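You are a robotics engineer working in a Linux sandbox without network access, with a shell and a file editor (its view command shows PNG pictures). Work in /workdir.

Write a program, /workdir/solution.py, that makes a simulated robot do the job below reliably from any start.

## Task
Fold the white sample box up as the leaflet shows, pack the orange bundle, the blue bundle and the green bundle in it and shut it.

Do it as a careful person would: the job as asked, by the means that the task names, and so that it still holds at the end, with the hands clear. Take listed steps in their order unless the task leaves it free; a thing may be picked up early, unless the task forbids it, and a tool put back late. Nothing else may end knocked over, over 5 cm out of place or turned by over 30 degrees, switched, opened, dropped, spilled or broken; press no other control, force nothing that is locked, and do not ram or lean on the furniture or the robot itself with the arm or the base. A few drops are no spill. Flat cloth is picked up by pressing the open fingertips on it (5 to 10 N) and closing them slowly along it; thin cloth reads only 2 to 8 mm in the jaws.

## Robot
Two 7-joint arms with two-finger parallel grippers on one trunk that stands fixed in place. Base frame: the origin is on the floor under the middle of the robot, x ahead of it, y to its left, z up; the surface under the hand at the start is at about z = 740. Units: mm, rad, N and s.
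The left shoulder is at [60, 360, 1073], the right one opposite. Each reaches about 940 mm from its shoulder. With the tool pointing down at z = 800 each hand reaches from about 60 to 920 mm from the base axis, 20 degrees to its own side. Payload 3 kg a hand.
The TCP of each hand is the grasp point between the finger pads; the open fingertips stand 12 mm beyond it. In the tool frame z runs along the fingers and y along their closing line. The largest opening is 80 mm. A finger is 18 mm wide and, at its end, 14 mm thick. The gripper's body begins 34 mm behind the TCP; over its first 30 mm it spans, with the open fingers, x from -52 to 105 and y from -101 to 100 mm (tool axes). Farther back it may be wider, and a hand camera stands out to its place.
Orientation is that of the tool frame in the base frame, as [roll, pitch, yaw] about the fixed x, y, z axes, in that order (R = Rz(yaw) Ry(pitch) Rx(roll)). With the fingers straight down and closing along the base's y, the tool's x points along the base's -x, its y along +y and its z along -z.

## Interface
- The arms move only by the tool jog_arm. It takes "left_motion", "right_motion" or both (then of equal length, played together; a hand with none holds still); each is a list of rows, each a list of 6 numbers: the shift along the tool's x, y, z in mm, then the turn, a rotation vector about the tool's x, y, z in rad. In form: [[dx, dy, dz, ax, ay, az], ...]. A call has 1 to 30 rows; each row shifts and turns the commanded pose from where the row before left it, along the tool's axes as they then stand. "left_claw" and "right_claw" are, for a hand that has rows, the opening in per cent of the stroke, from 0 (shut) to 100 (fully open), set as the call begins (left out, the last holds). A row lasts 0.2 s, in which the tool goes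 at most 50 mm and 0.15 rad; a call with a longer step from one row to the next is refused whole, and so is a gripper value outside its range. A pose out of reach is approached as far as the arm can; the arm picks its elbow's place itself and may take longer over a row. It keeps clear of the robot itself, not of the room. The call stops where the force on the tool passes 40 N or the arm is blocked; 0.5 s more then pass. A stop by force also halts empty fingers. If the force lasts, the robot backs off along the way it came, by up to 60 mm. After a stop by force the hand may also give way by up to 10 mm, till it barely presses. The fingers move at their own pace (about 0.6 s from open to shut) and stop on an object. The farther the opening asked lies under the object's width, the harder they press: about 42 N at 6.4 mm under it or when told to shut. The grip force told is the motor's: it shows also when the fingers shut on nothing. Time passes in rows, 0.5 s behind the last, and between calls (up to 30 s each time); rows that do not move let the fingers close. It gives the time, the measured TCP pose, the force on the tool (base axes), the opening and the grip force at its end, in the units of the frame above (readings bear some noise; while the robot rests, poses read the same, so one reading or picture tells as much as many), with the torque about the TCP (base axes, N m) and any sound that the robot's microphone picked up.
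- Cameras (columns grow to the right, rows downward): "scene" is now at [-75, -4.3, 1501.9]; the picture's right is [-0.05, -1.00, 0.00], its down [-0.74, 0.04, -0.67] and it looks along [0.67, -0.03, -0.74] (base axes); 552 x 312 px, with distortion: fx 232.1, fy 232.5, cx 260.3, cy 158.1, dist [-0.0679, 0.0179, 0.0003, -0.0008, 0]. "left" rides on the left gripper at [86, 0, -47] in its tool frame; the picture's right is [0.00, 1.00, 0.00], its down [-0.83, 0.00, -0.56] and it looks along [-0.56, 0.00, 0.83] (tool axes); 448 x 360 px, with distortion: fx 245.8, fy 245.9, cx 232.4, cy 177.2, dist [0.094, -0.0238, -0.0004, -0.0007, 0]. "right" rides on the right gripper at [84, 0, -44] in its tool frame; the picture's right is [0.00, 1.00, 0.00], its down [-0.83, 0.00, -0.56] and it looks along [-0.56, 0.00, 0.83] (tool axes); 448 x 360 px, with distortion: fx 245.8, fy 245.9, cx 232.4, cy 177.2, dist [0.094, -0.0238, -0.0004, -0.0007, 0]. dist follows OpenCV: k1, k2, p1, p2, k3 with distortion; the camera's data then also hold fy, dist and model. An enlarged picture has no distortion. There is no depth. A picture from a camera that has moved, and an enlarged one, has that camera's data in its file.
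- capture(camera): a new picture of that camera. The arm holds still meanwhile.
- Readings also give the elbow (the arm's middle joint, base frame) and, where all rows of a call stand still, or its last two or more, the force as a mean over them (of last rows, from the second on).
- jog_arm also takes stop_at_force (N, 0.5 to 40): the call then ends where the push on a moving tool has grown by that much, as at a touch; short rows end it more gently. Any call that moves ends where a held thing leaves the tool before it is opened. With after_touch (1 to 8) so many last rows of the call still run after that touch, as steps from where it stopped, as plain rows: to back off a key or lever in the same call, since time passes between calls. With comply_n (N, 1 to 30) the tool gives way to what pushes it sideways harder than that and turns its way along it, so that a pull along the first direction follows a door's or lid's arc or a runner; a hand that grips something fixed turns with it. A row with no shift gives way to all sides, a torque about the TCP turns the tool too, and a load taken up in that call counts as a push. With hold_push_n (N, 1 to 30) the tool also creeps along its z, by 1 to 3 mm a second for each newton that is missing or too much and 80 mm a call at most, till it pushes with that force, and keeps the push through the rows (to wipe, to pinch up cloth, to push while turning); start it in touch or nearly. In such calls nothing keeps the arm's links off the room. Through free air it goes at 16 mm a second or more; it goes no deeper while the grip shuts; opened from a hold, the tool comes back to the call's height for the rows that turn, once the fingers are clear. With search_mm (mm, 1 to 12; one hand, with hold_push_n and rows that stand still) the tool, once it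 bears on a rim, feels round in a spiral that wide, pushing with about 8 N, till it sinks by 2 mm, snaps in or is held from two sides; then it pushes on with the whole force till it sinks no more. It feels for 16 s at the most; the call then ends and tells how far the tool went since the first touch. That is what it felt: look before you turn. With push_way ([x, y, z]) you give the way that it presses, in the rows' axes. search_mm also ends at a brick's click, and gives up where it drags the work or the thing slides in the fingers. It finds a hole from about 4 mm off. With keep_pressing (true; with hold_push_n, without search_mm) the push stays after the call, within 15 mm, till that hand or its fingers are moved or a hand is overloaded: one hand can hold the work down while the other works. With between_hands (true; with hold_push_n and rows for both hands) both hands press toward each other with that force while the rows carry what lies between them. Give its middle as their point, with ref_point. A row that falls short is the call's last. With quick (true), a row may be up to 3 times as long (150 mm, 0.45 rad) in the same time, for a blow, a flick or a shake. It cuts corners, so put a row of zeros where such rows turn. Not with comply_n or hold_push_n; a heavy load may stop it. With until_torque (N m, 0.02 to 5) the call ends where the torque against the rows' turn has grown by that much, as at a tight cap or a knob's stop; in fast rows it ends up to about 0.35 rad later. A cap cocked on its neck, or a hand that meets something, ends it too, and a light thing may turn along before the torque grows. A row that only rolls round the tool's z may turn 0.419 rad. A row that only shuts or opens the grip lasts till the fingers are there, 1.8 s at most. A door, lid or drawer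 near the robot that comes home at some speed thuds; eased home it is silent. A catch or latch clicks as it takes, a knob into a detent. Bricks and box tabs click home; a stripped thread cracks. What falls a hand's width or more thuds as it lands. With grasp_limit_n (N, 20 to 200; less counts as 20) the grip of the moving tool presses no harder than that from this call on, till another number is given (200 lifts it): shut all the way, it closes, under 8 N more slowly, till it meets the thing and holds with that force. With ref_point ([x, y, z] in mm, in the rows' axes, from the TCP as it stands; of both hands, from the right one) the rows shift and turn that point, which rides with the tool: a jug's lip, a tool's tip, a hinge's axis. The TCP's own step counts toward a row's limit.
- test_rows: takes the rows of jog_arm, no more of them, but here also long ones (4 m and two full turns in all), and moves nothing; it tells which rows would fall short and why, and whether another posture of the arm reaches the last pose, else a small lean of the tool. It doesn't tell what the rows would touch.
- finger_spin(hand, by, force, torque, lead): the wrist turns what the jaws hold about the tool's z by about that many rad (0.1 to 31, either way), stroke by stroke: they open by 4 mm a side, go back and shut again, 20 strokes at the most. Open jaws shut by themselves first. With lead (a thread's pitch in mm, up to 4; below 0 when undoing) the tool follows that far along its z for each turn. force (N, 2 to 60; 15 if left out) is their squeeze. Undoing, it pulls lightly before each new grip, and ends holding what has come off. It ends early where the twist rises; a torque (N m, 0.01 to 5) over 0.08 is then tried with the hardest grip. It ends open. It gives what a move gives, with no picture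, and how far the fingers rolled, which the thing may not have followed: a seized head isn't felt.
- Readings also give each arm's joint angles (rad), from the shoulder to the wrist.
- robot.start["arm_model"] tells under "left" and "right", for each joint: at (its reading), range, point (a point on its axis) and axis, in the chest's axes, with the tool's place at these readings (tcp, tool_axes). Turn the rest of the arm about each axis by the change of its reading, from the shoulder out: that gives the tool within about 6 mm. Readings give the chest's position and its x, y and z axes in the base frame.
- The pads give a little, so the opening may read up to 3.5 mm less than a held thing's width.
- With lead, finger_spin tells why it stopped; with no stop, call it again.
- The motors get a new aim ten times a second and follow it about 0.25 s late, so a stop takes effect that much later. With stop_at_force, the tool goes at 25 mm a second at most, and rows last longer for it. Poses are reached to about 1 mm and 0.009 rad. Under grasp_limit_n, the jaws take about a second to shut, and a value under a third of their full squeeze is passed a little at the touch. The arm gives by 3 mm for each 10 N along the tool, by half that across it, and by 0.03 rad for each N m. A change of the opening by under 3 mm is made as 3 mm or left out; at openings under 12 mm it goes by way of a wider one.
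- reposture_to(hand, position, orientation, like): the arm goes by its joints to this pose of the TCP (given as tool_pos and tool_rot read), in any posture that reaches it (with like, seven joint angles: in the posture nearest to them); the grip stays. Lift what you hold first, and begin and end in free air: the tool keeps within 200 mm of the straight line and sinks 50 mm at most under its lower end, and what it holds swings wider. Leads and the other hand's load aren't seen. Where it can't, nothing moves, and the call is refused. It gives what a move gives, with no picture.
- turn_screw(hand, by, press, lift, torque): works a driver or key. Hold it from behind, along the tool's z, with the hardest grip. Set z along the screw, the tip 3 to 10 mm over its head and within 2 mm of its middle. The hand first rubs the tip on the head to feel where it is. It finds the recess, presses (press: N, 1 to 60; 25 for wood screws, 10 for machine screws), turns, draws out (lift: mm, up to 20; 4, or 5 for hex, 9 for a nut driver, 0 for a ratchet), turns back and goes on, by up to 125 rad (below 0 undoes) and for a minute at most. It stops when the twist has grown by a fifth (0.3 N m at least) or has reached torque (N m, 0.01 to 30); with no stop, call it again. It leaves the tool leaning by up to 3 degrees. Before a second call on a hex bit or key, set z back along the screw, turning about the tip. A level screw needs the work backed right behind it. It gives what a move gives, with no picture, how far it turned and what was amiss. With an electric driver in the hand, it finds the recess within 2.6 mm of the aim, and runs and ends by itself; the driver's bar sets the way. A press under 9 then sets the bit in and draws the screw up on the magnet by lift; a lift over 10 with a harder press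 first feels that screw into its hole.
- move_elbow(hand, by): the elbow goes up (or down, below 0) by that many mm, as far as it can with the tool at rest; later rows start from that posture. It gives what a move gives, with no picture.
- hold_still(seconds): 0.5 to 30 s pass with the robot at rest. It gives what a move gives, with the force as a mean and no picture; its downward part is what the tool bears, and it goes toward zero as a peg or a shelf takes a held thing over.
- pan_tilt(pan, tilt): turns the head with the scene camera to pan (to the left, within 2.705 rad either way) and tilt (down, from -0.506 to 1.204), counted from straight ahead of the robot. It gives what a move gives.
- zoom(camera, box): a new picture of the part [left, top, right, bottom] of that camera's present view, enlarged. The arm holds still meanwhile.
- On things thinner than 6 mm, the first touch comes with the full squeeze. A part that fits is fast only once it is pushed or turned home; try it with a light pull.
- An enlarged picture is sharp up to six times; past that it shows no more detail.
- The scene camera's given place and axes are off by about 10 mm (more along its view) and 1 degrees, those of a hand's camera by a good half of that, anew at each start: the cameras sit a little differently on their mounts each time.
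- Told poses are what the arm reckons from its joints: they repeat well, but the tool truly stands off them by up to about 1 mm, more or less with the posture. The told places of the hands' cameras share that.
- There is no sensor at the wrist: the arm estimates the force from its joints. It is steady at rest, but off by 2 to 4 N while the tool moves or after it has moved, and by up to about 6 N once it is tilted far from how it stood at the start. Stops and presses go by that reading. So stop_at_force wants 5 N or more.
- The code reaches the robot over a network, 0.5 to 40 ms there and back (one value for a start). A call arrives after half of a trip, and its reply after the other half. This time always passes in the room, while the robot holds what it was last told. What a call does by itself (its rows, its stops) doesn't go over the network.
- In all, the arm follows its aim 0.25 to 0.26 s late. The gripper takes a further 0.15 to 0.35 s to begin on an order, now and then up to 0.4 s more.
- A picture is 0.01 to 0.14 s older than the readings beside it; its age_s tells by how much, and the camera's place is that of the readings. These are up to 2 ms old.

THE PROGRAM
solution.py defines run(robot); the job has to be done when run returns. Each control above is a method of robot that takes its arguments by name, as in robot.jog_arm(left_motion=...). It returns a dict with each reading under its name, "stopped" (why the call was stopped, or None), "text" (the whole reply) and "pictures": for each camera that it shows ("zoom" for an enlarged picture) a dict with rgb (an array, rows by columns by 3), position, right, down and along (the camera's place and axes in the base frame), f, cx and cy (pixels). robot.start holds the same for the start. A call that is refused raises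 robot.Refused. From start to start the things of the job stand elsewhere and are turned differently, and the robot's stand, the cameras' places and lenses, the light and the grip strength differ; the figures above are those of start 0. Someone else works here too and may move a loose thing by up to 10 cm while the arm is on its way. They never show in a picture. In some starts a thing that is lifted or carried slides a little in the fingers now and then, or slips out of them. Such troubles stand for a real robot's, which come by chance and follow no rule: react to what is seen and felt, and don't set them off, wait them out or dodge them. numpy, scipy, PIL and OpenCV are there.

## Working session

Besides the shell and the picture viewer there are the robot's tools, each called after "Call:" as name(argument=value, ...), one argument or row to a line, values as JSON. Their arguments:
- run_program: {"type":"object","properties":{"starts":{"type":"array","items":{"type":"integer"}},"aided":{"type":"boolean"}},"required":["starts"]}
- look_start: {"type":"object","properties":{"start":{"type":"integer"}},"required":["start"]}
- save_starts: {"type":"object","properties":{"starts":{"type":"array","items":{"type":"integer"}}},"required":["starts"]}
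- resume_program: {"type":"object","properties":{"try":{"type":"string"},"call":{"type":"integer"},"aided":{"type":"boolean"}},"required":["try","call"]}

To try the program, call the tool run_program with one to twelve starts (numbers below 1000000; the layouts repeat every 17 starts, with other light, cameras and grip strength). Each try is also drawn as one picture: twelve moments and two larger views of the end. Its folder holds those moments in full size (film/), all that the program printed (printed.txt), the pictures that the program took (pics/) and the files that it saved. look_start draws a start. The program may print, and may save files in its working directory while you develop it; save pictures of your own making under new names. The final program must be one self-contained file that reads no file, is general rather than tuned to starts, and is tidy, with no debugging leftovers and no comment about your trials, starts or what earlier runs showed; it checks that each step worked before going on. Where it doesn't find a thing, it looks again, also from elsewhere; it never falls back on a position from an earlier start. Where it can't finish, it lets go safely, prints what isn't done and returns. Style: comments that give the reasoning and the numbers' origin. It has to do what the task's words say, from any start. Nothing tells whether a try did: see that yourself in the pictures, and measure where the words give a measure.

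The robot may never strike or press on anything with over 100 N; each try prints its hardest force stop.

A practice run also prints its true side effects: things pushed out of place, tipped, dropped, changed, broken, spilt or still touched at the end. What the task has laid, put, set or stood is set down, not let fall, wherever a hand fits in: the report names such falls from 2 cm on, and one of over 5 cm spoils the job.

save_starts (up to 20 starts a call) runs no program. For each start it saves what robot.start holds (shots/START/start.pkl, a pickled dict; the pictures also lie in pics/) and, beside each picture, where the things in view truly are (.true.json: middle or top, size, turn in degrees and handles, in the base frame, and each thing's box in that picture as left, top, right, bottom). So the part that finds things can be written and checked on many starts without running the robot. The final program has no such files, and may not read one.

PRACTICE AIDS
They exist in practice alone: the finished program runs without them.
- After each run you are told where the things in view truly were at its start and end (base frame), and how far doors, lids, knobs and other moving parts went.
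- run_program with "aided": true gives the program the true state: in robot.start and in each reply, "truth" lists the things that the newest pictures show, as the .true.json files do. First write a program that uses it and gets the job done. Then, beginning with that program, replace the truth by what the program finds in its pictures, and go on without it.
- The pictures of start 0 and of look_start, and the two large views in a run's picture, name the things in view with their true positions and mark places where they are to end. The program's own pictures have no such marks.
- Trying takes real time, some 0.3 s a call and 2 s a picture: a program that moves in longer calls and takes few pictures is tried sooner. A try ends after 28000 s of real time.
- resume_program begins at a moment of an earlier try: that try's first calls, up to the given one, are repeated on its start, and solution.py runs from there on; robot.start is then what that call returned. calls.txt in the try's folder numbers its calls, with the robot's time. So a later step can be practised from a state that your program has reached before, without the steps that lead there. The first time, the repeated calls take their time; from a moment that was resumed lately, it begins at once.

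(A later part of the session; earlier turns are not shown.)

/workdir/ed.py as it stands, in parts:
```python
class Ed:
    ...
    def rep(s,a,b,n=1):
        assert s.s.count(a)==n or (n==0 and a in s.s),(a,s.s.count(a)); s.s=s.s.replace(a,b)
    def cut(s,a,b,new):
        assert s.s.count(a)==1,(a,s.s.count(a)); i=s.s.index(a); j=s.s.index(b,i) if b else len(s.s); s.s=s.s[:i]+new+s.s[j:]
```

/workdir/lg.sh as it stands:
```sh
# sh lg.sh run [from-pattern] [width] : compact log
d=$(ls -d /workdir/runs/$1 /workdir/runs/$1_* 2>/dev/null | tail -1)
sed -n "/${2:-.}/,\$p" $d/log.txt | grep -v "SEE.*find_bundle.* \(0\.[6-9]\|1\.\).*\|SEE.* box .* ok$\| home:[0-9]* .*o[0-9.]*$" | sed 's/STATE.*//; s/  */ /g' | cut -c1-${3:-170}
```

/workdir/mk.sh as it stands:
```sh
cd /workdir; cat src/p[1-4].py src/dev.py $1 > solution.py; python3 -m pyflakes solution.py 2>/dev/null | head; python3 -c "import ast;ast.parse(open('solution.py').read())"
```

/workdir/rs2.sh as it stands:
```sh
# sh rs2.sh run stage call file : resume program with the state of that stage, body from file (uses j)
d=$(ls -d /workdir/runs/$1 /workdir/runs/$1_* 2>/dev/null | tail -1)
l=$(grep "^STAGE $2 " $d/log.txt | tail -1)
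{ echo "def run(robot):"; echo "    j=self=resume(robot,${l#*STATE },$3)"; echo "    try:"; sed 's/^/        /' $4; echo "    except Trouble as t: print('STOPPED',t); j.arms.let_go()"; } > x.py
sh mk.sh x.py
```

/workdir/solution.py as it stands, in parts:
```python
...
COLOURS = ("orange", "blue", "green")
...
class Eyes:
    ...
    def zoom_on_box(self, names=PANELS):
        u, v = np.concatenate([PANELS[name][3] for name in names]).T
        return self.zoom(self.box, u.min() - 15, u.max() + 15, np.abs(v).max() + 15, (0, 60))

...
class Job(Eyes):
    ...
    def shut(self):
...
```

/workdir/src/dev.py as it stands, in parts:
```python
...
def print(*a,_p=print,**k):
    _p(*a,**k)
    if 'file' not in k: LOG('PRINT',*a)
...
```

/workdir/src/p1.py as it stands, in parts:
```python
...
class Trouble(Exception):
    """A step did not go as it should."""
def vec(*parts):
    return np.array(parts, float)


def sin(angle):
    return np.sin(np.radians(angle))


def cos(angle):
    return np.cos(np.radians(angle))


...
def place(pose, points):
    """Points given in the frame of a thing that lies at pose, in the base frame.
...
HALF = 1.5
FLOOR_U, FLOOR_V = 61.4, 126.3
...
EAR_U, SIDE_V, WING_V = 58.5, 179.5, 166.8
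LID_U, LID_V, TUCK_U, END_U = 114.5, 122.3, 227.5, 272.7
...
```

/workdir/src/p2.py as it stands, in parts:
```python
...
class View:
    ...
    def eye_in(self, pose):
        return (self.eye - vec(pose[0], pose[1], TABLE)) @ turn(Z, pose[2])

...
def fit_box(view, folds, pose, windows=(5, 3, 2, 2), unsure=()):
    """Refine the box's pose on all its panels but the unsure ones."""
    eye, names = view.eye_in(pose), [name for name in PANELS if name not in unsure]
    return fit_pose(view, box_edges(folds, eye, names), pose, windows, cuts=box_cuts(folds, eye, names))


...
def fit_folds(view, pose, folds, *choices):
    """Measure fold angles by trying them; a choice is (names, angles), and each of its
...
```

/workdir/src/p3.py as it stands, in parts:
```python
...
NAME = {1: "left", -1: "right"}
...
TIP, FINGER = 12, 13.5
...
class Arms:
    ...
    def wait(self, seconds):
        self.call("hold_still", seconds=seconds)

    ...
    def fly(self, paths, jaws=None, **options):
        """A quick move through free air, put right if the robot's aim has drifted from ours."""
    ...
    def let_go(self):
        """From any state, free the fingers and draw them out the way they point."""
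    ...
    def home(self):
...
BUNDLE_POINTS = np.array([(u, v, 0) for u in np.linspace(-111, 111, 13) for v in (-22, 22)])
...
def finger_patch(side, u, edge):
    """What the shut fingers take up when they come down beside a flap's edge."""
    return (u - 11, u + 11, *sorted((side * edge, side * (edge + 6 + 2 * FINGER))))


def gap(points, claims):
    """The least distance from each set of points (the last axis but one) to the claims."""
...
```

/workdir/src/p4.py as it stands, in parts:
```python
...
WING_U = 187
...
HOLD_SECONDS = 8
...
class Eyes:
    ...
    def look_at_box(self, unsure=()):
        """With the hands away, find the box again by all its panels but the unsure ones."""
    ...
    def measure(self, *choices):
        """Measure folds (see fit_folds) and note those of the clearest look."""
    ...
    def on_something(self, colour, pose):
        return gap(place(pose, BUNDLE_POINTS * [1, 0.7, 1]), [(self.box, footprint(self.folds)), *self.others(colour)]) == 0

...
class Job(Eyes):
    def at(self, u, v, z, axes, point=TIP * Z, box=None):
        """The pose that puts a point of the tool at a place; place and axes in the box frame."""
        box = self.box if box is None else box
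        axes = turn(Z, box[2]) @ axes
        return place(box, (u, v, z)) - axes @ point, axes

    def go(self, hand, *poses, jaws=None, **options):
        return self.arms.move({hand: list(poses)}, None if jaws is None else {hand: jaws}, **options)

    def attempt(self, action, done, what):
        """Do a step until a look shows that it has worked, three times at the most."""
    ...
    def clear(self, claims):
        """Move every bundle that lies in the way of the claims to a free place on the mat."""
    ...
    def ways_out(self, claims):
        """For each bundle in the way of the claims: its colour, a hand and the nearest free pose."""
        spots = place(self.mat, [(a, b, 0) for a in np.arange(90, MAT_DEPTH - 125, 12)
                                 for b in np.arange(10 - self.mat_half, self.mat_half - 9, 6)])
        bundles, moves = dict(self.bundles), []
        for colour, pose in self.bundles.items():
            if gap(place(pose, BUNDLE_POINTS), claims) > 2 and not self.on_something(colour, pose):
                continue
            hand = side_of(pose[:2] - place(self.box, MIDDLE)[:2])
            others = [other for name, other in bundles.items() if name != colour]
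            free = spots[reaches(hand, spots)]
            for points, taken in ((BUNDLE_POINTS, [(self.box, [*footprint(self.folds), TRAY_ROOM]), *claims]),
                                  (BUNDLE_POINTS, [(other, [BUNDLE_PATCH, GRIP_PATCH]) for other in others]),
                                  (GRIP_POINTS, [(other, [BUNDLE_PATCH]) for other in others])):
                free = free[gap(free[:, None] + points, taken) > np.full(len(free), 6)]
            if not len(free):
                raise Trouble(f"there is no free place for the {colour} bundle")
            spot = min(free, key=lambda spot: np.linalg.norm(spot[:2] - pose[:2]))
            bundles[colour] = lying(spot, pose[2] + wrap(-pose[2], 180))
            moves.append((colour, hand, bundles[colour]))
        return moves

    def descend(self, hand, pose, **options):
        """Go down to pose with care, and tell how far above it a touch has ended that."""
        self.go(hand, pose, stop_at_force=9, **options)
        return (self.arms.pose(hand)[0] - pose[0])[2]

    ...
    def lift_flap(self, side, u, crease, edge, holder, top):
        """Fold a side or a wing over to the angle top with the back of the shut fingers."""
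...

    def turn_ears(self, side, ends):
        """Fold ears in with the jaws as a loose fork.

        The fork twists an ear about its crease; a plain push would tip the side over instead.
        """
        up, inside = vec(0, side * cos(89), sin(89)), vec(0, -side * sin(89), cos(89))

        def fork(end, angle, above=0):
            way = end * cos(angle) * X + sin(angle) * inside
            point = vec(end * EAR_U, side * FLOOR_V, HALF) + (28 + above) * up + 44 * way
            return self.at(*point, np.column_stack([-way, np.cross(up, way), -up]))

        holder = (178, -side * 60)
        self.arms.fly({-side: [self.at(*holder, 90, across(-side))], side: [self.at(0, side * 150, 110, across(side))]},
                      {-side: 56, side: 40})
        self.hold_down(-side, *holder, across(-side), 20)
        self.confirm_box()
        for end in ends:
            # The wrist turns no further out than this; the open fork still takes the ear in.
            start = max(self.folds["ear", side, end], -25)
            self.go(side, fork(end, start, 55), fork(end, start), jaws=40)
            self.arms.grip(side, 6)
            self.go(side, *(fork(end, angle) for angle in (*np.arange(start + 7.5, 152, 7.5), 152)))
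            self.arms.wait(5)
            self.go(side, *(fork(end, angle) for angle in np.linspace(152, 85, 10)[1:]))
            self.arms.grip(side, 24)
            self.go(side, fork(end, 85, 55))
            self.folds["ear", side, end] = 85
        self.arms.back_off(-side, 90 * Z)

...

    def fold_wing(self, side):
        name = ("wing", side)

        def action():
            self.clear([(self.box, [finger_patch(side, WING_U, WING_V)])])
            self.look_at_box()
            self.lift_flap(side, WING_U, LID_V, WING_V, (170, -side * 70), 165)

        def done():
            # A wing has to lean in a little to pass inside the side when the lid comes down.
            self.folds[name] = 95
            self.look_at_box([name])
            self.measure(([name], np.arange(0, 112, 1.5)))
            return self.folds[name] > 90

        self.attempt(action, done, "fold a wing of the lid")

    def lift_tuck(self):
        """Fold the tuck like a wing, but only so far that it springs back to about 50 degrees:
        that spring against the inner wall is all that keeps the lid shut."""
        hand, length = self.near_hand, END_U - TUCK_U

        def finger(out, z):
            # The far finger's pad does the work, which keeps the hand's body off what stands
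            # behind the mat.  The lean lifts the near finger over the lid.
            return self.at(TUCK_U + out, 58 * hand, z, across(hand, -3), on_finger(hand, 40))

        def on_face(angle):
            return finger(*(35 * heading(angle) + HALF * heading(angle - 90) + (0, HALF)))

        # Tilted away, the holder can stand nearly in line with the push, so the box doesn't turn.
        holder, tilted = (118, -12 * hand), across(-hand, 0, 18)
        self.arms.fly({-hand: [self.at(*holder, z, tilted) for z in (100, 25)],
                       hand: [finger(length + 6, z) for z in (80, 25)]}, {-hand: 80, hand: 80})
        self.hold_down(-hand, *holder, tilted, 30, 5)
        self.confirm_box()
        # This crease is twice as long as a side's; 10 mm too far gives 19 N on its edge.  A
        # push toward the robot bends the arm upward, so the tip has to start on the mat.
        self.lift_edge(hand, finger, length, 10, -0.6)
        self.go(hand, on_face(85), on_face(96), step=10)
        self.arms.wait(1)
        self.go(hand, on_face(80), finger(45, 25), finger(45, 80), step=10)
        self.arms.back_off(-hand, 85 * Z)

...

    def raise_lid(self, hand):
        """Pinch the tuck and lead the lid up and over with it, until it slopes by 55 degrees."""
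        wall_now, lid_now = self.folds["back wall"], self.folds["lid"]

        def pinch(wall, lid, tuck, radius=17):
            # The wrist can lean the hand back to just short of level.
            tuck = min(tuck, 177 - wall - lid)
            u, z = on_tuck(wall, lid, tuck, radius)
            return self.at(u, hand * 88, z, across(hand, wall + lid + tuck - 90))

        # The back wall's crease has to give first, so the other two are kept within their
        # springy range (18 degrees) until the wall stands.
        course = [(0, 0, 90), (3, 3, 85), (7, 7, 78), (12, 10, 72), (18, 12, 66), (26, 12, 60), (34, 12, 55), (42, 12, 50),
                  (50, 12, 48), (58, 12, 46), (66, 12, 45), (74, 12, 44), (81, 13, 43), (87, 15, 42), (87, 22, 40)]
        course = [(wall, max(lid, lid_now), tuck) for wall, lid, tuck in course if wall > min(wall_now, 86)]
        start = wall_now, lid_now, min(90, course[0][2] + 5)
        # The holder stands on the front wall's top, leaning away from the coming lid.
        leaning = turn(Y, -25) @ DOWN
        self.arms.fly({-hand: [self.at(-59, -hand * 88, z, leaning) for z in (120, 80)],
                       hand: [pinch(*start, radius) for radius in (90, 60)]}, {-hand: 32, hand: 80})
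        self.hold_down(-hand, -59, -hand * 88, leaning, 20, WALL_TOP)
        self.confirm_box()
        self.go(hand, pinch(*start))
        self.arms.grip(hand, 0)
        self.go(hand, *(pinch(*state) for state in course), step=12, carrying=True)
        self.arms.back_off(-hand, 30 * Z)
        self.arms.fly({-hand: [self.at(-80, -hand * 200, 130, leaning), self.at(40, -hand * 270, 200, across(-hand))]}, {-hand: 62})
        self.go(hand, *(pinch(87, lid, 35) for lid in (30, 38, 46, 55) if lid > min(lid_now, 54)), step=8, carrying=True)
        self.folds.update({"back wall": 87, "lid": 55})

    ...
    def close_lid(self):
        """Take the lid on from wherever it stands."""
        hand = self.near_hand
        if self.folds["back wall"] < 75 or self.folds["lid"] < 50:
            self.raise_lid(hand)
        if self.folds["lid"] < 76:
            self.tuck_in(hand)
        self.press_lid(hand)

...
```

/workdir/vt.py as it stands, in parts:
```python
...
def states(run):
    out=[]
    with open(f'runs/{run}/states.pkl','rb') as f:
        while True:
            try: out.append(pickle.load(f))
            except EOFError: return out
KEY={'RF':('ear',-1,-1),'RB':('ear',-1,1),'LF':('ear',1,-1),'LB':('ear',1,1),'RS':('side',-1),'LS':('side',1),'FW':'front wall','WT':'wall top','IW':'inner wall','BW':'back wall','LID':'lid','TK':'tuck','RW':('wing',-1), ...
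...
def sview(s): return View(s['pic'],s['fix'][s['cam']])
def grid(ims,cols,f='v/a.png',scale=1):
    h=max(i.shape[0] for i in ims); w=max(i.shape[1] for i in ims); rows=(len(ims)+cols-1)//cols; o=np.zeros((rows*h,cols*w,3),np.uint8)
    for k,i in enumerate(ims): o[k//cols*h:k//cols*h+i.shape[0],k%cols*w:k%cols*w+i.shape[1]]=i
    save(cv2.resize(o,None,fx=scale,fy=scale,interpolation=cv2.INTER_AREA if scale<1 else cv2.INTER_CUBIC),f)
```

```bash
cd /workdir && cat vt.py | head -30; cat t9.py | head -30; for d in runs/046_* runs/050_* runs/054_* runs/059_*; do echo -n "$d: "; grep -c "STAGE shut" $d/log.txt; done; ls -la runs/054_start9/states.pkl
```

```text
import os,json,glob,time,pickle,sys,re
for p in ('p1','p2'): exec(open(f'src/{p}.py').read())
np.set_printoptions(precision=2,suppress=True,linewidth=200)
def load(f):
    c=json.load(open(f.replace('.png','.json'))); c['rgb']=cv2.imread(f)[:,:,::-1].copy(); return c
def truth(i):
    T={}
    for f in glob.glob(f"shots/{i if os.path.isdir(f'shots/{i}') else i%17}/pics/*.true.json"):
        d=json.load(open(f)); d=d if isinstance(d,list) else d.get('things',d)
        for t in d: T[t['name']]=t
    return T
def tpose(t,a=0): return vec(*t['centre'][:2],t['yaw']+a)
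def draw(view,edges,k=3,col=(255,0,0),im=None):
    if im is None: im=cv2.resize(view.rgb.astype(np.uint8),None,fx=k,fy=k,interpolation=cv2.INTER_CUBIC)
    for p in view.project(edges[:,0]): cv2.circle(im,tuple(np.round((p+.5)*k-.5).astype(int)),1,col,-1)
    return im
def save(im,f='v/a.png'): cv2.imwrite(f,np.ascontiguousarray(im[:,:,::-1]))
def states(run):
    out=[]
    with open(f'runs/{run}/states.pkl','rb') as f:
        while True:
            try: out.append(pickle.load(f))
            except EOFError: return out
KEY={'RF':('ear',-1,-1),'RB':('ear',-1,1),'LF':('ear',1,-1),'LB':('ear',1,1),'RS':('side',-1),'LS':('side',1),'FW':'front wall','WT':'wall top','IW':'inner wall','BW':'back wall','LID':'lid','TK':'tuck','RW':('wing',-1),'LW':('wing',1)}
def tfolds(s): return {KEY[k]:v for k,v in s['T'].items() if k in KEY}
def sview(s): return View(s['pic'],s['fix'][s['cam']])
def grid(ims,cols,f='v/a.png',scale=1):
    h=max(i.shape[0] for i in ims); w=max(i.shape[1] for i in ims); rows=(len(ims)+cols-1)//cols; o=np.zeros((rows*h,cols*w,3),np.uint8)
    for k,i in enumerate(ims): o[k//cols*h:k//cols*h+i.shape[0],k%cols*w:k%cols*w+i.shape[1]]=i
    save(cv2.resize(o,None,fx=scale,fy=scale,interpolation=cv2.INTER_AREA if scale<1 else cv2.INTER_CUBIC),f)
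exec(open('vt.py').read())
ims=[]
for a in sys.argv[1:]:
    run,c=a.split(':'); s=[s for s in states(run) if s['call']==int(c)][0]
    v=sview(s); tb=vec(*s['T']['box'][:3])+[.5,.5*np.sign(s['T']['box'][1]),0]; F=dict(s['folds']); eye=v.eye_in(tb); k=2 if len(sys.argv)<4 else 1.4
    print(a,s['where'][-5:],s['T'],F)
    im=cv2.resize(v.rgb.astype(np.uint8),None,fx=k,fy=k,interpolation=cv2.INTER_CUBIC)
    for E,fn in((box_edges(F,eye),v.steps),(box_cuts(F,eye),v.ridges)):
      P=place(tb,E); f,n,h=fn(P,1.5)
      draw(v,P[h>CLEAR],k,(0,255,0),im); draw(v,P[h<=CLEAR],k,(255,0,0),im)
    ims.append(im)
grid(ims,1 if len(ims)<3 else 2)
runs/046_start1: 1
runs/046_start13: 1
runs/046_start2: 1
runs/046_start5: 1
runs/050_start18: 1
runs/050_start21: 1
runs/050_start3: 1
runs/050_start6: 1
runs/050_start7: 0
runs/050_start8: 1
runs/054_start10: 1
runs/054_start11: 1
runs/054_start7: 0
runs/054_start9: 1
runs/059_start9: 0
-rw-r--r-- 1 agent agent 65631460 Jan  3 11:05 runs/054_start9/states.pkl
```

```bash
cd /workdir && cat > t10.py <<'E'
exec(open('vt.py').read())
from multiprocessing import Pool
def one(run):
    S=[s for s in states(run) if s['cam']=='scene' and 'look_at_box' in s['where'] and s['T'].get('BW',0)<2 and ('centred' in s['where'] or 'shut' in s['where'] or 'pack_one' in s['where']) and s['T'].get('gr',(0,0,0))[2]>775]
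    if not S: return run+' none'
    s=S[-1]; v=sview(s); F=dict(s['folds']); F.update({'back wall':0,'lid':0}); out=run+' #%d'%s['call']
    for n in ('LB','RB','LW','RW'):
        k=KEY[n]; pose=fit_box(v,F,s['box'],unsure=[k])[0]
        f,c=fit_folds(v,pose,F,([k],np.arange(0,112,2)))
        out+=' | %s %d (%.0f) %.2f'%(n,f[k],s['T'][n],c)
    return out
runs=[os.path.basename(d) for p in ('046','050','054','059','060') for d in sorted(glob.glob(f'runs/{p}_*'))]
with Pool(6) as p:
    for r in p.map(one,runs): print(r)
E
time python3 t10.py; nproc
```

```text
2multiprocessing.pool.RemoteTraceback: 
"""
Traceback (most recent call last):
  File "/workdir/t10.py", line 10, in one
    out+=' | %s %d (%.0f) %.2f'%(n,f[k],s['T'][n],c)
                                        ~~~~~~^^^
KeyError: 'LB'
"""

The above exception was the direct cause of the following exception:

Traceback (most recent call last):
  File "/workdir/t10.py", line 14, in <module>
    for r in p.map(one,runs): print(r)
             ~~~~~^^^^^^^^^^
KeyError: 'LB'

real	0m4.919s
user	0m6.801s
sys	0m1.127s
```

```bash
cd /workdir && sed -i "s/s\['T'\]\[n\]/s['T'].get(n,-1)/" t10.py && time python3 t10.py
```

```text
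046_start1 #364 | LB 88 (86) 0.20 | RB 90 (87) 0.29 | LW 98 (96) 0.50 | RW 96 (97) 0.63
046_start13 none
046_start2 #354 | LB 86 (86) 0.29 | RB 86 (86) 0.43 | LW 100 (99) 0.55 | RW 98 (98) 0.80
046_start5 #385 | LB 88 (86) 0.19 | RB 86 (83) 0.29 | LW 98 (96) 0.69 | RW 98 (97) 0.80
050_start18 #452 | LB 86 (86) 0.48 | RB 88 (88) 0.61 | LW 98 (96) 0.78 | RW 96 (97) 0.80
050_start21 #406 | LB 20 (86) 0.30 | RB 88 (87) 0.43 | LW 98 (96) 0.58 | RW 100 (98) 0.77
050_start3 #434 | LB 86 (86) 0.45 | RB 86 (86) 0.64 | LW 98 (97) 0.59 | RW 98 (97) 0.80
050_start6 #388 | LB 26 (86) 0.20 | RB 88 (87) 0.36 | LW 98 (97) 0.61 | RW 98 (98) 0.80
050_start7 none
050_start8 #393 | LB 84 (82) 0.24 | RB 88 (86) 0.39 | LW 100 (97) 0.54 | RW 98 (97) 0.79
054_start10 #346 | LB 86 (85) 0.45 | RB 86 (85) 0.58 | LW 98 (97) 0.51 | RW 96 (96) 0.79
054_start11 #387 | LB 88 (87) 0.38 | RB 88 (86) 0.47 | LW 96 (95) 0.75 | RW 98 (97) 0.80
054_start7 none
054_start9 #367 | LB 86 (86) 0.29 | RB 88 (87) 0.35 | LW 96 (95) 0.56 | RW 98 (98) 0.77
059_start9 #407 | LB 72 (70) 0.22 | RB 88 (86) 0.35 | LW 98 (95) 0.60 | RW 98 (98) 0.79
060_start9 #411 | LB 72 (-1) 0.26 | RB 88 (-1) 0.35 | LW 96 (-1) 0.56 | RW 98 (-1) 0.78
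real	0m4.117s
user	0m6.850s
sys	0m0.469s
```

```bash
cd /workdir && cat > e1.py <<'E'
from ed import Ed
with Ed('src/p4.py') as e:
    e.rep('''            if gap(place(pose, BUNDLE_POINTS), claims) > 2 and not self.on_something(colour, pose):
                continue
''','''            if colour in self.packed or gap(place(pose, BUNDLE_POINTS), claims) > 2 and not self.on_something(colour, pose):
                continue
''')
    e.cut('''    def turn_ears(self, side, ends):''','''        holder = (178, -side * 60)''','''    def on_ear(self, side, end, angle, above=0, point=TIP * Z):
        """The pose that has a point of the tool on an ear, with the jaws closing across it."""
        up, inside = vec(0, side * cos(89), sin(89)), vec(0, -side * sin(89), cos(89))
        way = end * cos(angle) * X + sin(angle) * inside
        spot = vec(end * EAR_U, side * FLOOR_V, HALF) + (28 + above) * up + 44 * way
        return self.at(*spot, np.column_stack([-way, np.cross(up, way), -up]), point)

    def turn_ears(self, side, ends):
        """Fold ears in with the jaws as a loose fork.

        The fork twists an ear about its crease; a plain push would tip the side over instead.
        """
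        def fork(end, angle, above=0):
            return self.on_ear(side, end, angle, above)

''')
    e.cut('''    def fold_wing(self, side):''','''    def lift_tuck(self):''','''    def wing_stands(self, side):
        """A wing has to lean in a little to pass inside the side when the lid comes down."""
        name = ("wing", side)
        self.folds[name] = 95
        self.look_at_box([name])
        self.measure(([name], np.arange(0, 112, 1.5)))
        return self.folds[name] > 90

    def fold_wing(self, side):
        def action():
            self.clear([(self.box, [finger_patch(side, WING_U, WING_V)])])
            self.look_at_box()
            self.lift_flap(side, WING_U, LID_V, WING_V, (170, -side * 70), 165)

        self.attempt(action, lambda: self.wing_stands(side), "fold a wing of the lid")

''')
    e.rep('''    def raise_lid(self, hand):
''','''    def push_ear(self, side):
        """Push a back ear in with the shut fingers, as far as the stack behind it allows."""
        def behind(angle, above=6):
            return self.on_ear(side, 1, angle, above, vec(0, -side * (FINGER + HALF), TIP))

        start = max(self.folds["ear", side, 1] - 20, -25)
        self.arms.fly({side: [behind(start, 80), behind(start, 30)]}, {side: 0})
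        if self.descend(side, behind(start)) > 3:
            raise Trouble("the fingers came down on the ear")
        self.go(side, *(behind(angle) for angle in np.linspace(start, 122, 12)))
        self.arms.wait(HOLD_SECONDS)
        self.go(side, *(behind(angle) for angle in (110, 95, 80, 70)), behind(70, 80))

    def mend_flaps(self):
        """A bundle may have bent a wing or a back ear outward.  The lid would jam on either."""
        for side in NAME:
            if not self.wing_stands(side):
                self.fold_wing(side)
            for _ in range(2):
                self.measure(([("ear", side, 1)], np.arange(-20, 96, 2)))
                if self.folds["ear", side, 1] > 80:
                    break
                self.push_ear(side)
                self.arms.home()
                self.look_at_box([("ear", side, 1)])

    def raise_lid(self, hand):
''')
    e.rep('''        hand = self.near_hand
        if self.folds["back wall"] < 75 or''','''        hand = self.near_hand
        if self.folds["back wall"] < 10:
            self.mend_flaps()
        if self.folds["back wall"] < 75 or''')
E
python3 e1.py && cat ed.py && sed -n '/def on_ear/,/def fold_ears/p' src/p4.py | head -30
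```

```text
class Ed:
    def __init__(s,p): s.p='/workdir/'+p; s.s=open(s.p).read()
    def __enter__(s): return s
    def __exit__(s,t,*a):
        if t is None: open(s.p,'w').write(s.s)
    def rep(s,a,b,n=1):
        assert s.s.count(a)==n or (n==0 and a in s.s),(a,s.s.count(a)); s.s=s.s.replace(a,b)
    def cut(s,a,b,new):
        assert s.s.count(a)==1,(a,s.s.count(a)); i=s.s.index(a); j=s.s.index(b,i) if b else len(s.s); s.s=s.s[:i]+new+s.s[j:]
    def on_ear(self, side, end, angle, above=0, point=TIP * Z):
        """The pose that has a point of the tool on an ear, with the jaws closing across it."""
        up, inside = vec(0, side * cos(89), sin(89)), vec(0, -side * sin(89), cos(89))
        way = end * cos(angle) * X + sin(angle) * inside
        spot = vec(end * EAR_U, side * FLOOR_V, HALF) + (28 + above) * up + 44 * way
        return self.at(*spot, np.column_stack([-way, np.cross(up, way), -up]), point)

    def turn_ears(self, side, ends):
        """Fold ears in with the jaws as a loose fork.

        The fork twists an ear about its crease; a plain push would tip the side over instead.
        """
        def fork(end, angle, above=0):
            return self.on_ear(side, end, angle, above)

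        holder = (178, -side * 60)
        self.arms.fly({-side: [self.at(*holder, 90, across(-side))], side: [self.at(0, side * 150, 110, across(side))]},
                      {-side: 56, side: 40})
        self.hold_down(-side, *holder, across(-side), 20)
        self.confirm_box()
        for end in ends:
            # The wrist turns no further out than this; the open fork still takes the ear in.
            start = max(self.folds["ear", side, end], -25)
            self.go(side, fork(end, start, 55), fork(end, start), jaws=40)
            self.arms.grip(side, 6)
            self.go(side, *(fork(end, angle) for angle in (*np.arange(start + 7.5, 152, 7.5), 152)))
            self.arms.wait(5)
            self.go(side, *(fork(end, angle) for angle in np.linspace(152, 85, 10)[1:]))
            self.arms.grip(side, 24)
            self.go(side, fork(end, 85, 55))
```

```bash
cd /workdir && cat > b.py <<'E'
og=Job.go
def go(s,hand,*poses,**o):
    if o.get('step')==12 and o.get('carrying'):
        og(s,hand,*poses[:7],**o); s.zoom_on_box(); og(s,hand,*poses[7:],**o); s.zoom_on_box(); return
    return og(s,hand,*poses,**o)
Job.go=go
self.packed=list(COLOURS); self.shut()
E
sh rs2.sh 054_start9 pack 409 b.py && tail -12 solution.py | cut -c1-150
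```

```text
    j.scene=j.picture('scene'); return j
def run(robot):
    j=self=resume(robot,{'fix': {'left': [0.00918, -0.00102, 0.0012, 5.52055, 5.64397, 0.93422], 'right': [0.00346, -0.00165, -0.00258, -2.93393, -1.4
    try:
        og=Job.go
        def go(s,hand,*poses,**o):
            if o.get('step')==12 and o.get('carrying'):
                og(s,hand,*poses[:7],**o); s.zoom_on_box(); og(s,hand,*poses[7:],**o); s.zoom_on_box(); return
            return og(s,hand,*poses,**o)
        Job.go=go
        self.packed=list(COLOURS); self.shut()
    except Trouble as t: print('STOPPED',t); j.arms.let_go()
```

Call:
resume_program(
  try="059_start9",
  call=409,
  aided=true,
)

```text
start 9: the program ran to its end; ended at 737 s after 56 calls; force stops 0; side effects: none; picture: runs/061_start9/film.png
truly, at the start (base frame, mm): white sample box middle [592.0, -16.0, 741.0], turned -81.0 degrees; orange bundle middle [609.0, 222.0, 748.0], turned 6.0 degrees; white sample box inside top [594.0, -15.0, 743.0], turned -81.0 degrees; blue bundle middle [688.0, -257.0, 748.0], turned 8.0 degrees; green bundle middle [676.0, 309.0, 748.0], turned -3.0 degrees; wire staple middle [600.0, -355.0, 757.0], turned -90.0 degrees; wire staple middle [645.0, -355.0, 757.0], turned -90.0 degrees; white sample box right side middle [615.0, -167.0, 741.0], turned to 0.0 degrees (shut 90.0, open 0.0); white sample box right front ear middle [529.0, -180.0, 741.0], turned to -0.0 degrees (shut 90.0, open 0.0); wire staple middle [690.0, -355.0, 757.0], turned -90.0 degrees; white sample box right back ear middle [702.0, -154.0, 741.0], turned to 0.0 degrees (shut 90.0, open 0.0); white sample box left side middle [569.0, 136.0, 741.0], turned to 0.0 degrees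 (shut 90.0, open 0.0); white sample box left front ear middle [482.0, 122.0, 741.0], turned to -0.0 degrees (shut 90.0, open 0.0); white sample box left back ear middle [655.0, 149.0, 741.0], turned to 0.0 degrees (shut 90.0, open 0.0); white sample box right lid wing middle [786.0, -129.0, 741.0], turned to 0.0 degrees (shut 90.0, open 0.0); white sample box front wall middle [505.0, -29.0, 741.0], turned to -0.0 degrees (shut 90.0, open 0.0)
truly, at the end (base frame, mm): white sample box middle [526.0, -12.0, 741.0], turned -89.0 degrees; green bundle middle [527.0, -12.0, 783.0], turned -89.0 degrees; wire staple middle [600.0, -355.0, 757.0], turned -90.0 degrees; scrap tray middle [540.0, 510.0, 752.0], turned -90.0 degrees; wire staple middle [645.0, -355.0, 757.0], turned -90.0 degrees; notched rail middle [570.0, -555.0, 753.0], turned -90.0 degrees; black thumb nut middle [650.0, 408.0, 747.0], turned -90.0 degrees; wire staple middle [690.0, -355.0, 757.0], turned -90.0 degrees; black thumb nut middle [720.0, 408.0, 747.0], turned -90.0 degrees; clamp bar middle [720.0, 465.0, 744.0], turned 0.0 degrees; white sample box right side middle [528.0, -138.0, 768.0], turned to 90.5 degrees (shut 90.0, open 0.0); white sample box right lid wing middle [532.0, -131.0, 777.0], turned to 97.1 degrees (shut 90.0, open 0.0); white sample box left lid wing middle [528.0, 109.0, 777.0], turned to 94.4 degrees (shut 90.0, open 0.0); white sample box left side middle [524.0, 114.0, 768.0], turned to 91.0 degrees (shut 90.0, open 0.0); long squeegee middle [713.0, 640.0, 768.0], turned -90.0 degrees; white sample box right back ear middle [586.0, -107.0, 768.0], turned to 89.5 degrees (shut 90.0, open 0.0)
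truly, parts that move: white sample box right side turns from 90 (shut) to 0 (open) degrees: 0 at the start, 0 to 90.6 on the way, 90.5 at the end; white sample box right front ear turns from 90 (shut) to 0 (open) degrees: -0 at the start, -0 to -0 on the way, -0 at the end; white sample box right back ear turns from 90 (shut) to 0 (open) degrees: 0 at the start, 0 to 90 on the way, 89.5 at the end; white sample box left side turns from 90 (shut) to 0 (open) degrees: 0 at the start, 0 to 91.4 on the way, 91 at the end; white sample box left front ear turns from 90 (shut) to 0 (open) degrees: -0 at the start, -0 to -0 on the way, -0 at the end; white sample box left back ear turns from 90 (shut) to 0 (open) degrees: 0 at the start, 0 to 124.7 on the way, 89.5 at the end; white sample box right lid wing turns from 90 (shut) to 0 (open) degrees: 0 at the start, 0 to 98.1 on the way, 97.1 at the end; white sample box front wall turns from 90 (shut) to 0 (open) degrees: -0 at the start, -0 to 89.6 on the way, 89.5 at the end
```

```bash
cd /workdir && sh lg.sh 061 . 200 | head -60
```

```text
#410 t639 picture:778 capture box=(527,-11,0,0) or=(529,-11,751,-89,0) bl=(528,-11,767,91,0) gr=(529,-12,783,-90,0) RS=90.6 LS=91.4
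STAGE shut call 410 
 SEE measure:891 fit_folds LW 96.0(None) 0.77
 SEE measure:891 fit_folds LW 97.5(None) 0.76
 SEE measure:891 fit_folds LB 72.0(None) 0.58
 SEE measure:891 fit_folds LB 72.0(None) 0.54
#415 t642 push_ear:1447 l F[ 0 0 -2] d[ 2. -0. 0.8] o0.0 LB=69.9 LW=95.2 BW=0.0 LID=0.0 TK=46.1 WT=81.1 IW=98.0 FW=89.5 RB=86.3 RW=98.1
#416 t643 push_ear:1447 l F[ 0 1 -1] d[-0.6 -0.3 -0.5] o0.0
#417 t644 descend:1040 l F[0 1 0] d[-1.1 -0.5 -0.5] o0.0
#418 t647 push_ear:1450 l F[ 1 0 -1] d[-0.5 -0.4 -0.4] o0.0 LB=124.7
#419 t656 push_ear:1451 hold_still
#420 t658 push_ear:1452 l F[ 0 2 -3] d[-1.2 1.1 -0.3] o0.0 LB=86.5
 SEE measure:891 fit_folds LB 88.0(86.5) 0.55
 SEE measure:891 fit_folds LB 88.0(86.5) 0.51
 SEE measure:891 fit_folds RW 97.5(98.1) 0.80
 SEE measure:891 fit_folds RW 97.5(98.1) 0.80
 SEE measure:891 fit_folds RB 88.0(86.3) 0.69
 SEE measure:891 fit_folds RB 88.0(86.3) 0.66
#427 t666 raise_lid:1485 l F[ 0 1 -2] d[-2. 0.5 0.2] o32.0 LIM7:0.15 r F[ 0 -2 -1] d[0.5 1.7 0.6] o80.0
#428 t667 raise_lid:1485 l F[-1 0 -2] d[0.5 0.1 0.3] o32.0
#429 t669 hold_down:966 l F[0 2 7] d[1.2 0.1 2.1] o32.0 LIM7:0.11
#430 t670 hold_down:968 l F[-1 4 22] d[1.3 0.1 1.8] o32.0 LIM7:0.10
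#432 t672 raise_lid:1489 r F[0 2 1] d[0.4 1.8 0. ] o80.0
#433 t674 raise_lid:1490 r F[2 3 3] d[0.4 1.5 1. ] o2.7 box=(528,-11,0,0) TK=89.1
#434 t678 raise_lid:1491 r F[ 2 0 -1] d[ 0.7 1.4 -0.5] o2.7 box=(527,-11,0,0) TK=50.8 LID=12.9 LB=87.6 RB=87.1 BW=40.7
#436 t682 raise_lid:1491 r F[1 0 6] d[0.2 1.5 1.2] o2.7 TK=43.4 LID=16.3 LB=90.0 BW=90.5
#438 t683 raise_lid:1492 l F[-1 0 -2] d[-0.5 -0.1 -7.1] o32.0 RB=90.0
#439 t687 raise_lid:1493 l F[ 0 0 -2] d[-0. -0.5 0.2] o62.0
#440 t690 raise_lid:1494 r F[ 0 -1 5] d[0.4 1.9 0.6] o2.7 TK=36.9 LID=54.7 RB=89.5 BW=86.6 LB=89.5
#441 t692 tuck_in:1513 l F[3 0 3] d[ 0.9 -0.5 1.6] o61.6 box=(528,-12,0,0) or=(530,-12,751,-89,0) bl=(528,-12,767,91,0) gr=(529,-13,783,-90,0) LID=55.8 TK=36.0
#442 t694 tuck_in:1514 l F[ 6 1 10] d[ 2.9 -0.2 5.3] o63.2 LID=55.1 BW=87.5 TK=34.9
#443 t697 tuck_in:1515 r F[ 0 -3 0] d[-4.2 1.1 -2. ] o35.9 LID=54.4 BW=90.5 LB=90.0 TK=38.7
#444 t698 tuck_in:1516 r F[ 0 -2 0] d[ 5.6 -0.4 1.2] o35.9 or=(529,-12,751,-89,0) RB=90.0
#445 t701 tuck_in:1517 r F[1 0 1] d[-0.4 1.1 -0.7] o0.0 box=(527,-12,0,0) bl=(527,-12,767,91,0) gr=(528,-12,783,-90,0) LID=55.1
#446 t704 tuck_in:1520 r F[-5 0 3] d[-1.4 0.9 0.8] o0.0 or=(528,-12,751,-88,0) TK=96.0 LID=61.7 BW=86.2 LB=89.5 RB=89.4
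#447 t705 tuck_in:1522 l F[ 6 1 -2] d[2.1 0.7 1.1] o62.8 r F[-5 -1 4] d[-1.8 0.7 0.4] o0.0 box=(526,-12,1,0) bl=(527,-12,767,92,0) gr=(528,-12,783,-89,0) TK=103.2 LID=68.2 BW=84.7
#448 t706 tuck_in:1522 l F[ 6 1 -2] d[1.7 0.9 1.2] o62.8 r F[-4 0 3] d[-1.3 0.5 0.7] o0.0 TK=105.2 LID=71.4 BW=85.2
#449 t707 tuck_in:1522 l F[ 4 2 -2] d[1.6 0.6 0.9] o62.4 r F[-3 0 3] d[-0.7 0.5 0.1] o0.0 TK=103.1 LID=74.1 RW=97.6
#450 t708 tuck_in:1522 l F[ 4 1 -2] d[1.1 0.4 1. ] o62.4 r F[0 0 3] d[-0.2 0.5 0.1] o0.0 box=(526,-11,1,0) TK=95.1 LID=76.7 BW=86.0
#451 t709 tuck_in:1523 l F[6 0 5] d[1.8 0.4 4.6] o61.6 box=(526,-12,1,0) TK=95.6 BW=86.6
#452 t711 tuck_in:1524 r F[ 2 -1 -2] d[ 0.1 0.8 -0.2] o0.0 LID=78.0 BW=87.2
#453 t712 tuck_in:1525 l F[ 3 -1 3] d[0.3 0.3 1.6] o62.0 gr=(527,-12,783,-89,0) LID=86.4 BW=88.3 TK=92.5
#454 t716 tuck_in:1526 hold_still bl=(526,-12,767,92,0)
#455 t718 tuck_in:1527 l F[ 1 0 -1] d[-0.5 0.5 1. ] o62.0 bl=(527,-12,767,92,0) TK=91.4 LID=87.2 BW=87.2
#456 t720 press_lid:1534 r F[ 0 0 -1] d[-0.7 0.7 0.6] o0.0
#457 t722 press_lid:1536 r F[-1 0 2] d[-1.4 1.3 1.2] o0.0 TK=88.6 LID=91.0 RW=97.1 LW=94.4
#458 t730 press_lid:1537 hold_still
#459 t731 press_lid:1538 r F[-1 -1 -2] d[-0.9 1.3 0.5] o0.0
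#460 t732 press_lid:1539 r F[ 1 0 -1] d[-0.3 -0.3 -0.2] o0.0
 SEE shut:1589 fit_folds LID 91.0(91.0) 0.92
```

```bash
cd /workdir && cat > b.py <<'E'
og=Job.go
def go(s,hand,*poses,**o):
    if o.get('step')==12 and o.get('carrying'):
        og(s,hand,*poses[:7],**o); s.zoom_on_box(); og(s,hand,*poses[7:],**o); s.zoom_on_box()
        og(s,hand,*poses[::-1],**o); raise Trouble('jam')
    return og(s,hand,*poses,**o)
Job.go=go
self.packed=list(COLOURS); self.folds.update({"back wall": 0, "lid": 0})
try: self.raise_lid(self.near_hand)
except Trouble: self.arms.let_go(); self.arms.home(); self.look_at_box()
E
sh rs2.sh 054_start9 pack 409 b.py
```

```text
(no output)
```

Call:
resume_program(
  try="059_start9",
  call=409,
  aided=true,
)

```text
start 9: the program ran to its end; ended at 676 s after 22 calls; force stops 1, the hardest at 40 N; side effects: none; picture: runs/062_start9/film.png
truly, at the start (base frame, mm): white sample box middle [592.0, -16.0, 741.0], turned -81.0 degrees; orange bundle middle [609.0, 222.0, 748.0], turned 6.0 degrees; white sample box inside top [594.0, -15.0, 743.0], turned -81.0 degrees; blue bundle middle [688.0, -257.0, 748.0], turned 8.0 degrees; green bundle middle [676.0, 309.0, 748.0], turned -3.0 degrees; wire staple middle [600.0, -355.0, 757.0], turned -90.0 degrees; wire staple middle [645.0, -355.0, 757.0], turned -90.0 degrees; white sample box right side middle [615.0, -167.0, 741.0], turned to 0.0 degrees (shut 90.0, open 0.0); white sample box right front ear middle [529.0, -180.0, 741.0], turned to -0.0 degrees (shut 90.0, open 0.0); wire staple middle [690.0, -355.0, 757.0], turned -90.0 degrees; white sample box right back ear middle [702.0, -154.0, 741.0], turned to 0.0 degrees (shut 90.0, open 0.0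); white sample box left side middle [569.0, 136.0, 741.0], turned to 0.0 degrees (shut 90.0, open 0.0); white sample box left front ear middle [482.0, 122.0, 741.0], turned to -0.0 degrees (shut 90.0, open 0.0); white sample box left back ear middle [655.0, 149.0, 741.0], turned to 0.0 degrees (shut 90.0, open 0.0); white sample box right lid wing middle [786.0, -129.0, 741.0], turned to 0.0 degrees (shut 90.0, open 0.0); white sample box front wall middle [505.0, -29.0, 741.0], turned to -0.0 degrees (shut 90.0, open 0.0)
truly, at the end (base frame, mm): white sample box middle [542.0, -11.0, 741.0], turned -90.0 degrees; orange bundle middle [548.0, -12.0, 751.0], turned -90.0 degrees; green bundle middle [512.0, -12.0, 779.0], turned -90.0 degrees; wire staple middle [600.0, -355.0, 757.0], turned -90.0 degrees; scrap tray middle [540.0, 510.0, 752.0], turned -90.0 degrees; wire staple middle [645.0, -355.0, 757.0], turned -90.0 degrees; notched rail middle [570.0, -555.0, 753.0], turned -90.0 degrees; black thumb nut middle [650.0, 408.0, 747.0], turned -90.0 degrees; wire staple middle [690.0, -355.0, 757.0], turned -90.0 degrees; black thumb nut middle [720.0, 408.0, 747.0], turned -90.0 degrees; clamp bar middle [720.0, 465.0, 744.0], turned 0.0 degrees; white sample box right side middle [542.0, -137.0, 768.0], turned to 90.5 degrees (shut 90.0, open 0.0); black thumb nut middle [790.0, 408.0, 747.0], turned -90.0 degrees; white sample box left side middle [543.0, 116.0, 768.0], turned to 88.9 degrees (shut 90.0, open 0.0); white sample box right lid wing middle [680.0, -131.0, 805.0], turned to 98.1 degrees (shut 90.0, open 0.0); long squeegee middle [713.0, 640.0, 768.0], turned -90.0 degrees
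truly, parts that move: white sample box right side turns from 90 (shut) to 0 (open) degrees: 0 at the start, 0 to 90.6 on the way, 90.5 at the end; white sample box right front ear turns from 90 (shut) to 0 (open) degrees: -0 at the start, -0 to -0 on the way, -0 at the end; white sample box right back ear turns from 90 (shut) to 0 (open) degrees: 0 at the start, 0 to 121.5 on the way, 86.5 at the end; white sample box left side turns from 90 (shut) to 0 (open) degrees: 0 at the start, 0 to 91.4 on the way, 88.9 at the end; white sample box left front ear turns from 90 (shut) to 0 (open) degrees: -0 at the start, -0 to -0 on the way, -0 at the end; white sample box left back ear turns from 90 (shut) to 0 (open) degrees: 0 at the start, 0 to 126.1 on the way, 86.3 at the end; white sample box right lid wing turns from 90 (shut) to 0 (open) degrees: 0 at the start, 0 to 101.6 on the way, 98.1 at the end; white sample box front wall turns from 90 (shut) to 0 (open) degrees: -0 at the start, -0 to 90.5 on the way, 89.5 at the end
```

```bash
cd /workdir && sh lg.sh 062 . 260 | head -30; cat > t11.py <<'E'
exec(open('vt.py').read())
ims=[]
LIDP=["back wall","lid","tuck",("wing",1),("wing",-1)]
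for run in ('061_start9','062_start9'):
    S=[s for s in states(run) if 'raise_lid' in s['where']]
    for s,st in zip(S,((0,0,46),(42,12,50),(87,20,40))):
        v=sview(s); F=dict(s['folds']); F.update(zip(LIDP[:3],st))
        a=fit_box(v,F,s['box'],unsure=LIDP); b=fit_box(v,F,s['box'],unsure=['tuck'])
        print(run,s['call'],'tray',a[0]-s['box'],'%.2f'%a[1],'all',b[0]-s['box'],'%.2f'%b[1],s['T'].get('box'),s['T'].get('BW'),s['T'].get('LID'))
        im=v.rgb.astype(np.uint8); eye=v.eye_in(s['box'])
        ims.append(im)
grid(ims,3,scale=1)
E
python3 t11.py
```

```text
#410 t639 picture:778 capture box=(527,-11,0,0) or=(529,-11,751,-89,0) bl=(528,-11,767,91,0) gr=(529,-12,783,-90,0) RS=90.6 LS=91.4
#411 t643 raise_lid:1485 l F[ 0 0 -1] d[ 1.7 -0.1 -0.4] o32.4 r F[ 0 0 -1] d[-0.2 2.1 0.5] o80.0 RW=98.1 WT=81.1 TK=46.1 IW=98.0 FW=89.5 LID=0.0 LB=69.9 RB=86.3 BW=0.0 LW=95.2
#412 t644 raise_lid:1485 r F[-1 1 -1] d[ 1. -0.6 0.4] o80.0
#413 t646 hold_down:966 l F[-2 2 8] d[ 2.2 -0.6 2.4] o32.4 LIM7:0.12
#414 t647 hold_down:968 l F[-2 4 20] d[ 2.3 -0.6 2.2] o32.4 LIM7:0.11
#416 t648 raise_lid:1489 r F[-1 0 0] d[-0.2 -0.7 0.1] o80.0
#417 t650 raise_lid:1490 r F[ 0 -2 2] d[-0. -1.1 1.1] o2.7 TK=89.2
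#418 t654 raise_lid:1491 r F[ 2 -2 -2] d[ 0.5 -1.1 0. ] o2.7 box=(529,-11,0,6) or=(529,-11,757,-89,6) bl=(526,-11,773,91,6) gr=(526,-12,789,-90,6) LS=88.7 TK=43.0 FW=90.5 LID=44.4 LB=70.8 BW=10.8
#419 t654 zoom:787 zoom or=(530,-11,757,-89,6) bl=(527,-11,773,91,6)
#420 t658 raise_lid:1491 r F[ 4 -5 4] d[ 1. -1.4 1. ] o2.7 box=(537,-12,-1,20) or=(536,-12,772,-89,20) bl=(501,-12,775,89,26) gr=(495,-12,790,-91,26) TK=18.0 RW=101.6 WT=83.7 IW=95.5 LB=126.1 RB=121.5 LID=89.5 LW=98.7
#422 t663 raise_lid:1491 r F[1 0 0] d[-32.8 -0.4 64.6] o2.7 box=(542,-11,0,0) or=(544,-11,751,-89,0) bl=(512,-11,765,90,12) gr=(512,-11,781,-90,12) RW=98.1 TK=44.3 FW=90.0 LID=48.4 LB=86.3 RB=86.5 BW=6.0 LW=95.1 STOP stopped in row 25 (left hand): the force on
#423 t665 let_go:674 l F[-1 0 -1] d[ 0. -0.1 0.3] o48.4 LIM7:0.09 or=(548,-12,751,-90,0) bl=(513,-11,761,89,29) gr=(512,-12,779,-90,29) TK=43.7 FW=89.5 LID=49.0
#424 t667 let_go:675 l F[ 1 1 -2] d[ 0.2 -0.1 -0.2] o48.4 bl=(513,-11,761,90,29)
#425 t668 let_go:676 l F[ 0 1 -2] d[ 0.2 0.1 -0.7] o48.4 bl=(513,-11,761,89,29)
#426 t670 let_go:674 r F[ 1 1 -2] d[ 0. -0.1 0. ] o18.7 LID=45.1
#427 t671 let_go:675 r F[ 0 1 -2] d[-0.2 0.1 -0.1] o18.7 LID=43.7
#428 t672 let_go:676 r F[-1 0 0] d[-0.5 0. -0.1] o18.7
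061_start9 431 tray [-0.55  0.31  0.18] 0.52 all [-0.36  0.22  0.05] 0.57 (527, -11, 0, 0) 0.0 0.0
061_start9 435 tray [-0.17 -0.   -0.02] 0.52 all [-0.6   0.15  0.34] 0.46 (527, -11, 0, 0) 40.7 12.9
061_start9 437 tray [-1.03  0.44  0.78] 0.22 all [-1.07  0.46  0.82] 0.16 (527, -11, 0, 0) 90.5 16.3
062_start9 415 tray [-0.68 -0.18  0.34] 0.51 all [-0.35 -0.31  0.1 ] 0.58 (527, -11, 0, 0) 0.0 0.0
062_start9 419 tray [-2.3  -1.57 -0.66] 0.42 all [-2.8  -1.38 -0.23] 0.35 (529, -11, 0, 6) 10.8 44.4
062_start9 421 tray [-6.19  1.73 -0.37] 0.14 all [-2.79 -0.9  -3.35] 0.13 (537, -12, -1, 20) 10.8 89.5
```

View /workdir/v/a.png

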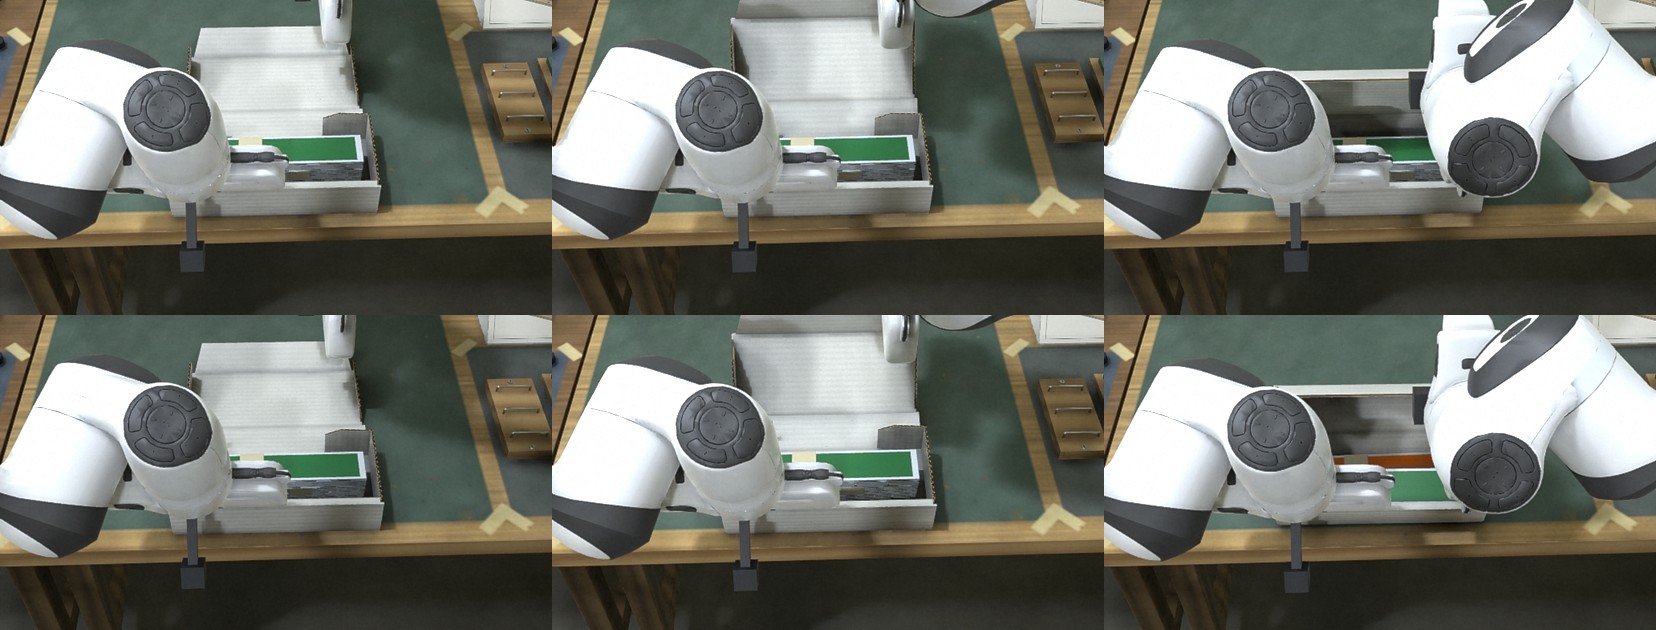

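```bash
cd /workdir && cat > t11.py <<'E'
exec(open('vt.py').read())
LIDP=["back wall","lid","tuck",("wing",1),("wing",-1)]
for run in ('061_start9','062_start9'):
    s=[s for s in states(run) if 'raise_lid' in s['where']][1]
    v=sview(s); F=dict(s['folds']); F['tuck']=50
    for st in ((48,5),(45,8),(42,12),(39,15),(36,19),(30,27),(24,36),(18,43),(14,47),(10,52)):
        f,c=fit_folds(v,s['box'],F,(LIDP[:2],[st]),(LIDP[3:],[97]))
        print(run,st,'%.2f'%c)
E
python3 t11.py
```

```text
061_start9 (48, 5) 0.11
061_start9 (45, 8) 0.17
061_start9 (42, 12) 0.23
061_start9 (39, 15) 0.29
061_start9 (36, 19) 0.32
061_start9 (30, 27) 0.34
061_start9 (24, 36) 0.31
061_start9 (18, 43) 0.30
061_start9 (14, 47) 0.31
061_start9 (10, 52) 0.29
062_start9 (48, 5) 0.07
062_start9 (45, 8) 0.12
062_start9 (42, 12) 0.15
062_start9 (39, 15) 0.20
062_start9 (36, 19) 0.23
062_start9 (30, 27) 0.28
062_start9 (24, 36) 0.29
062_start9 (18, 43) 0.30
062_start9 (14, 47) 0.30
062_start9 (10, 52) 0.29
```

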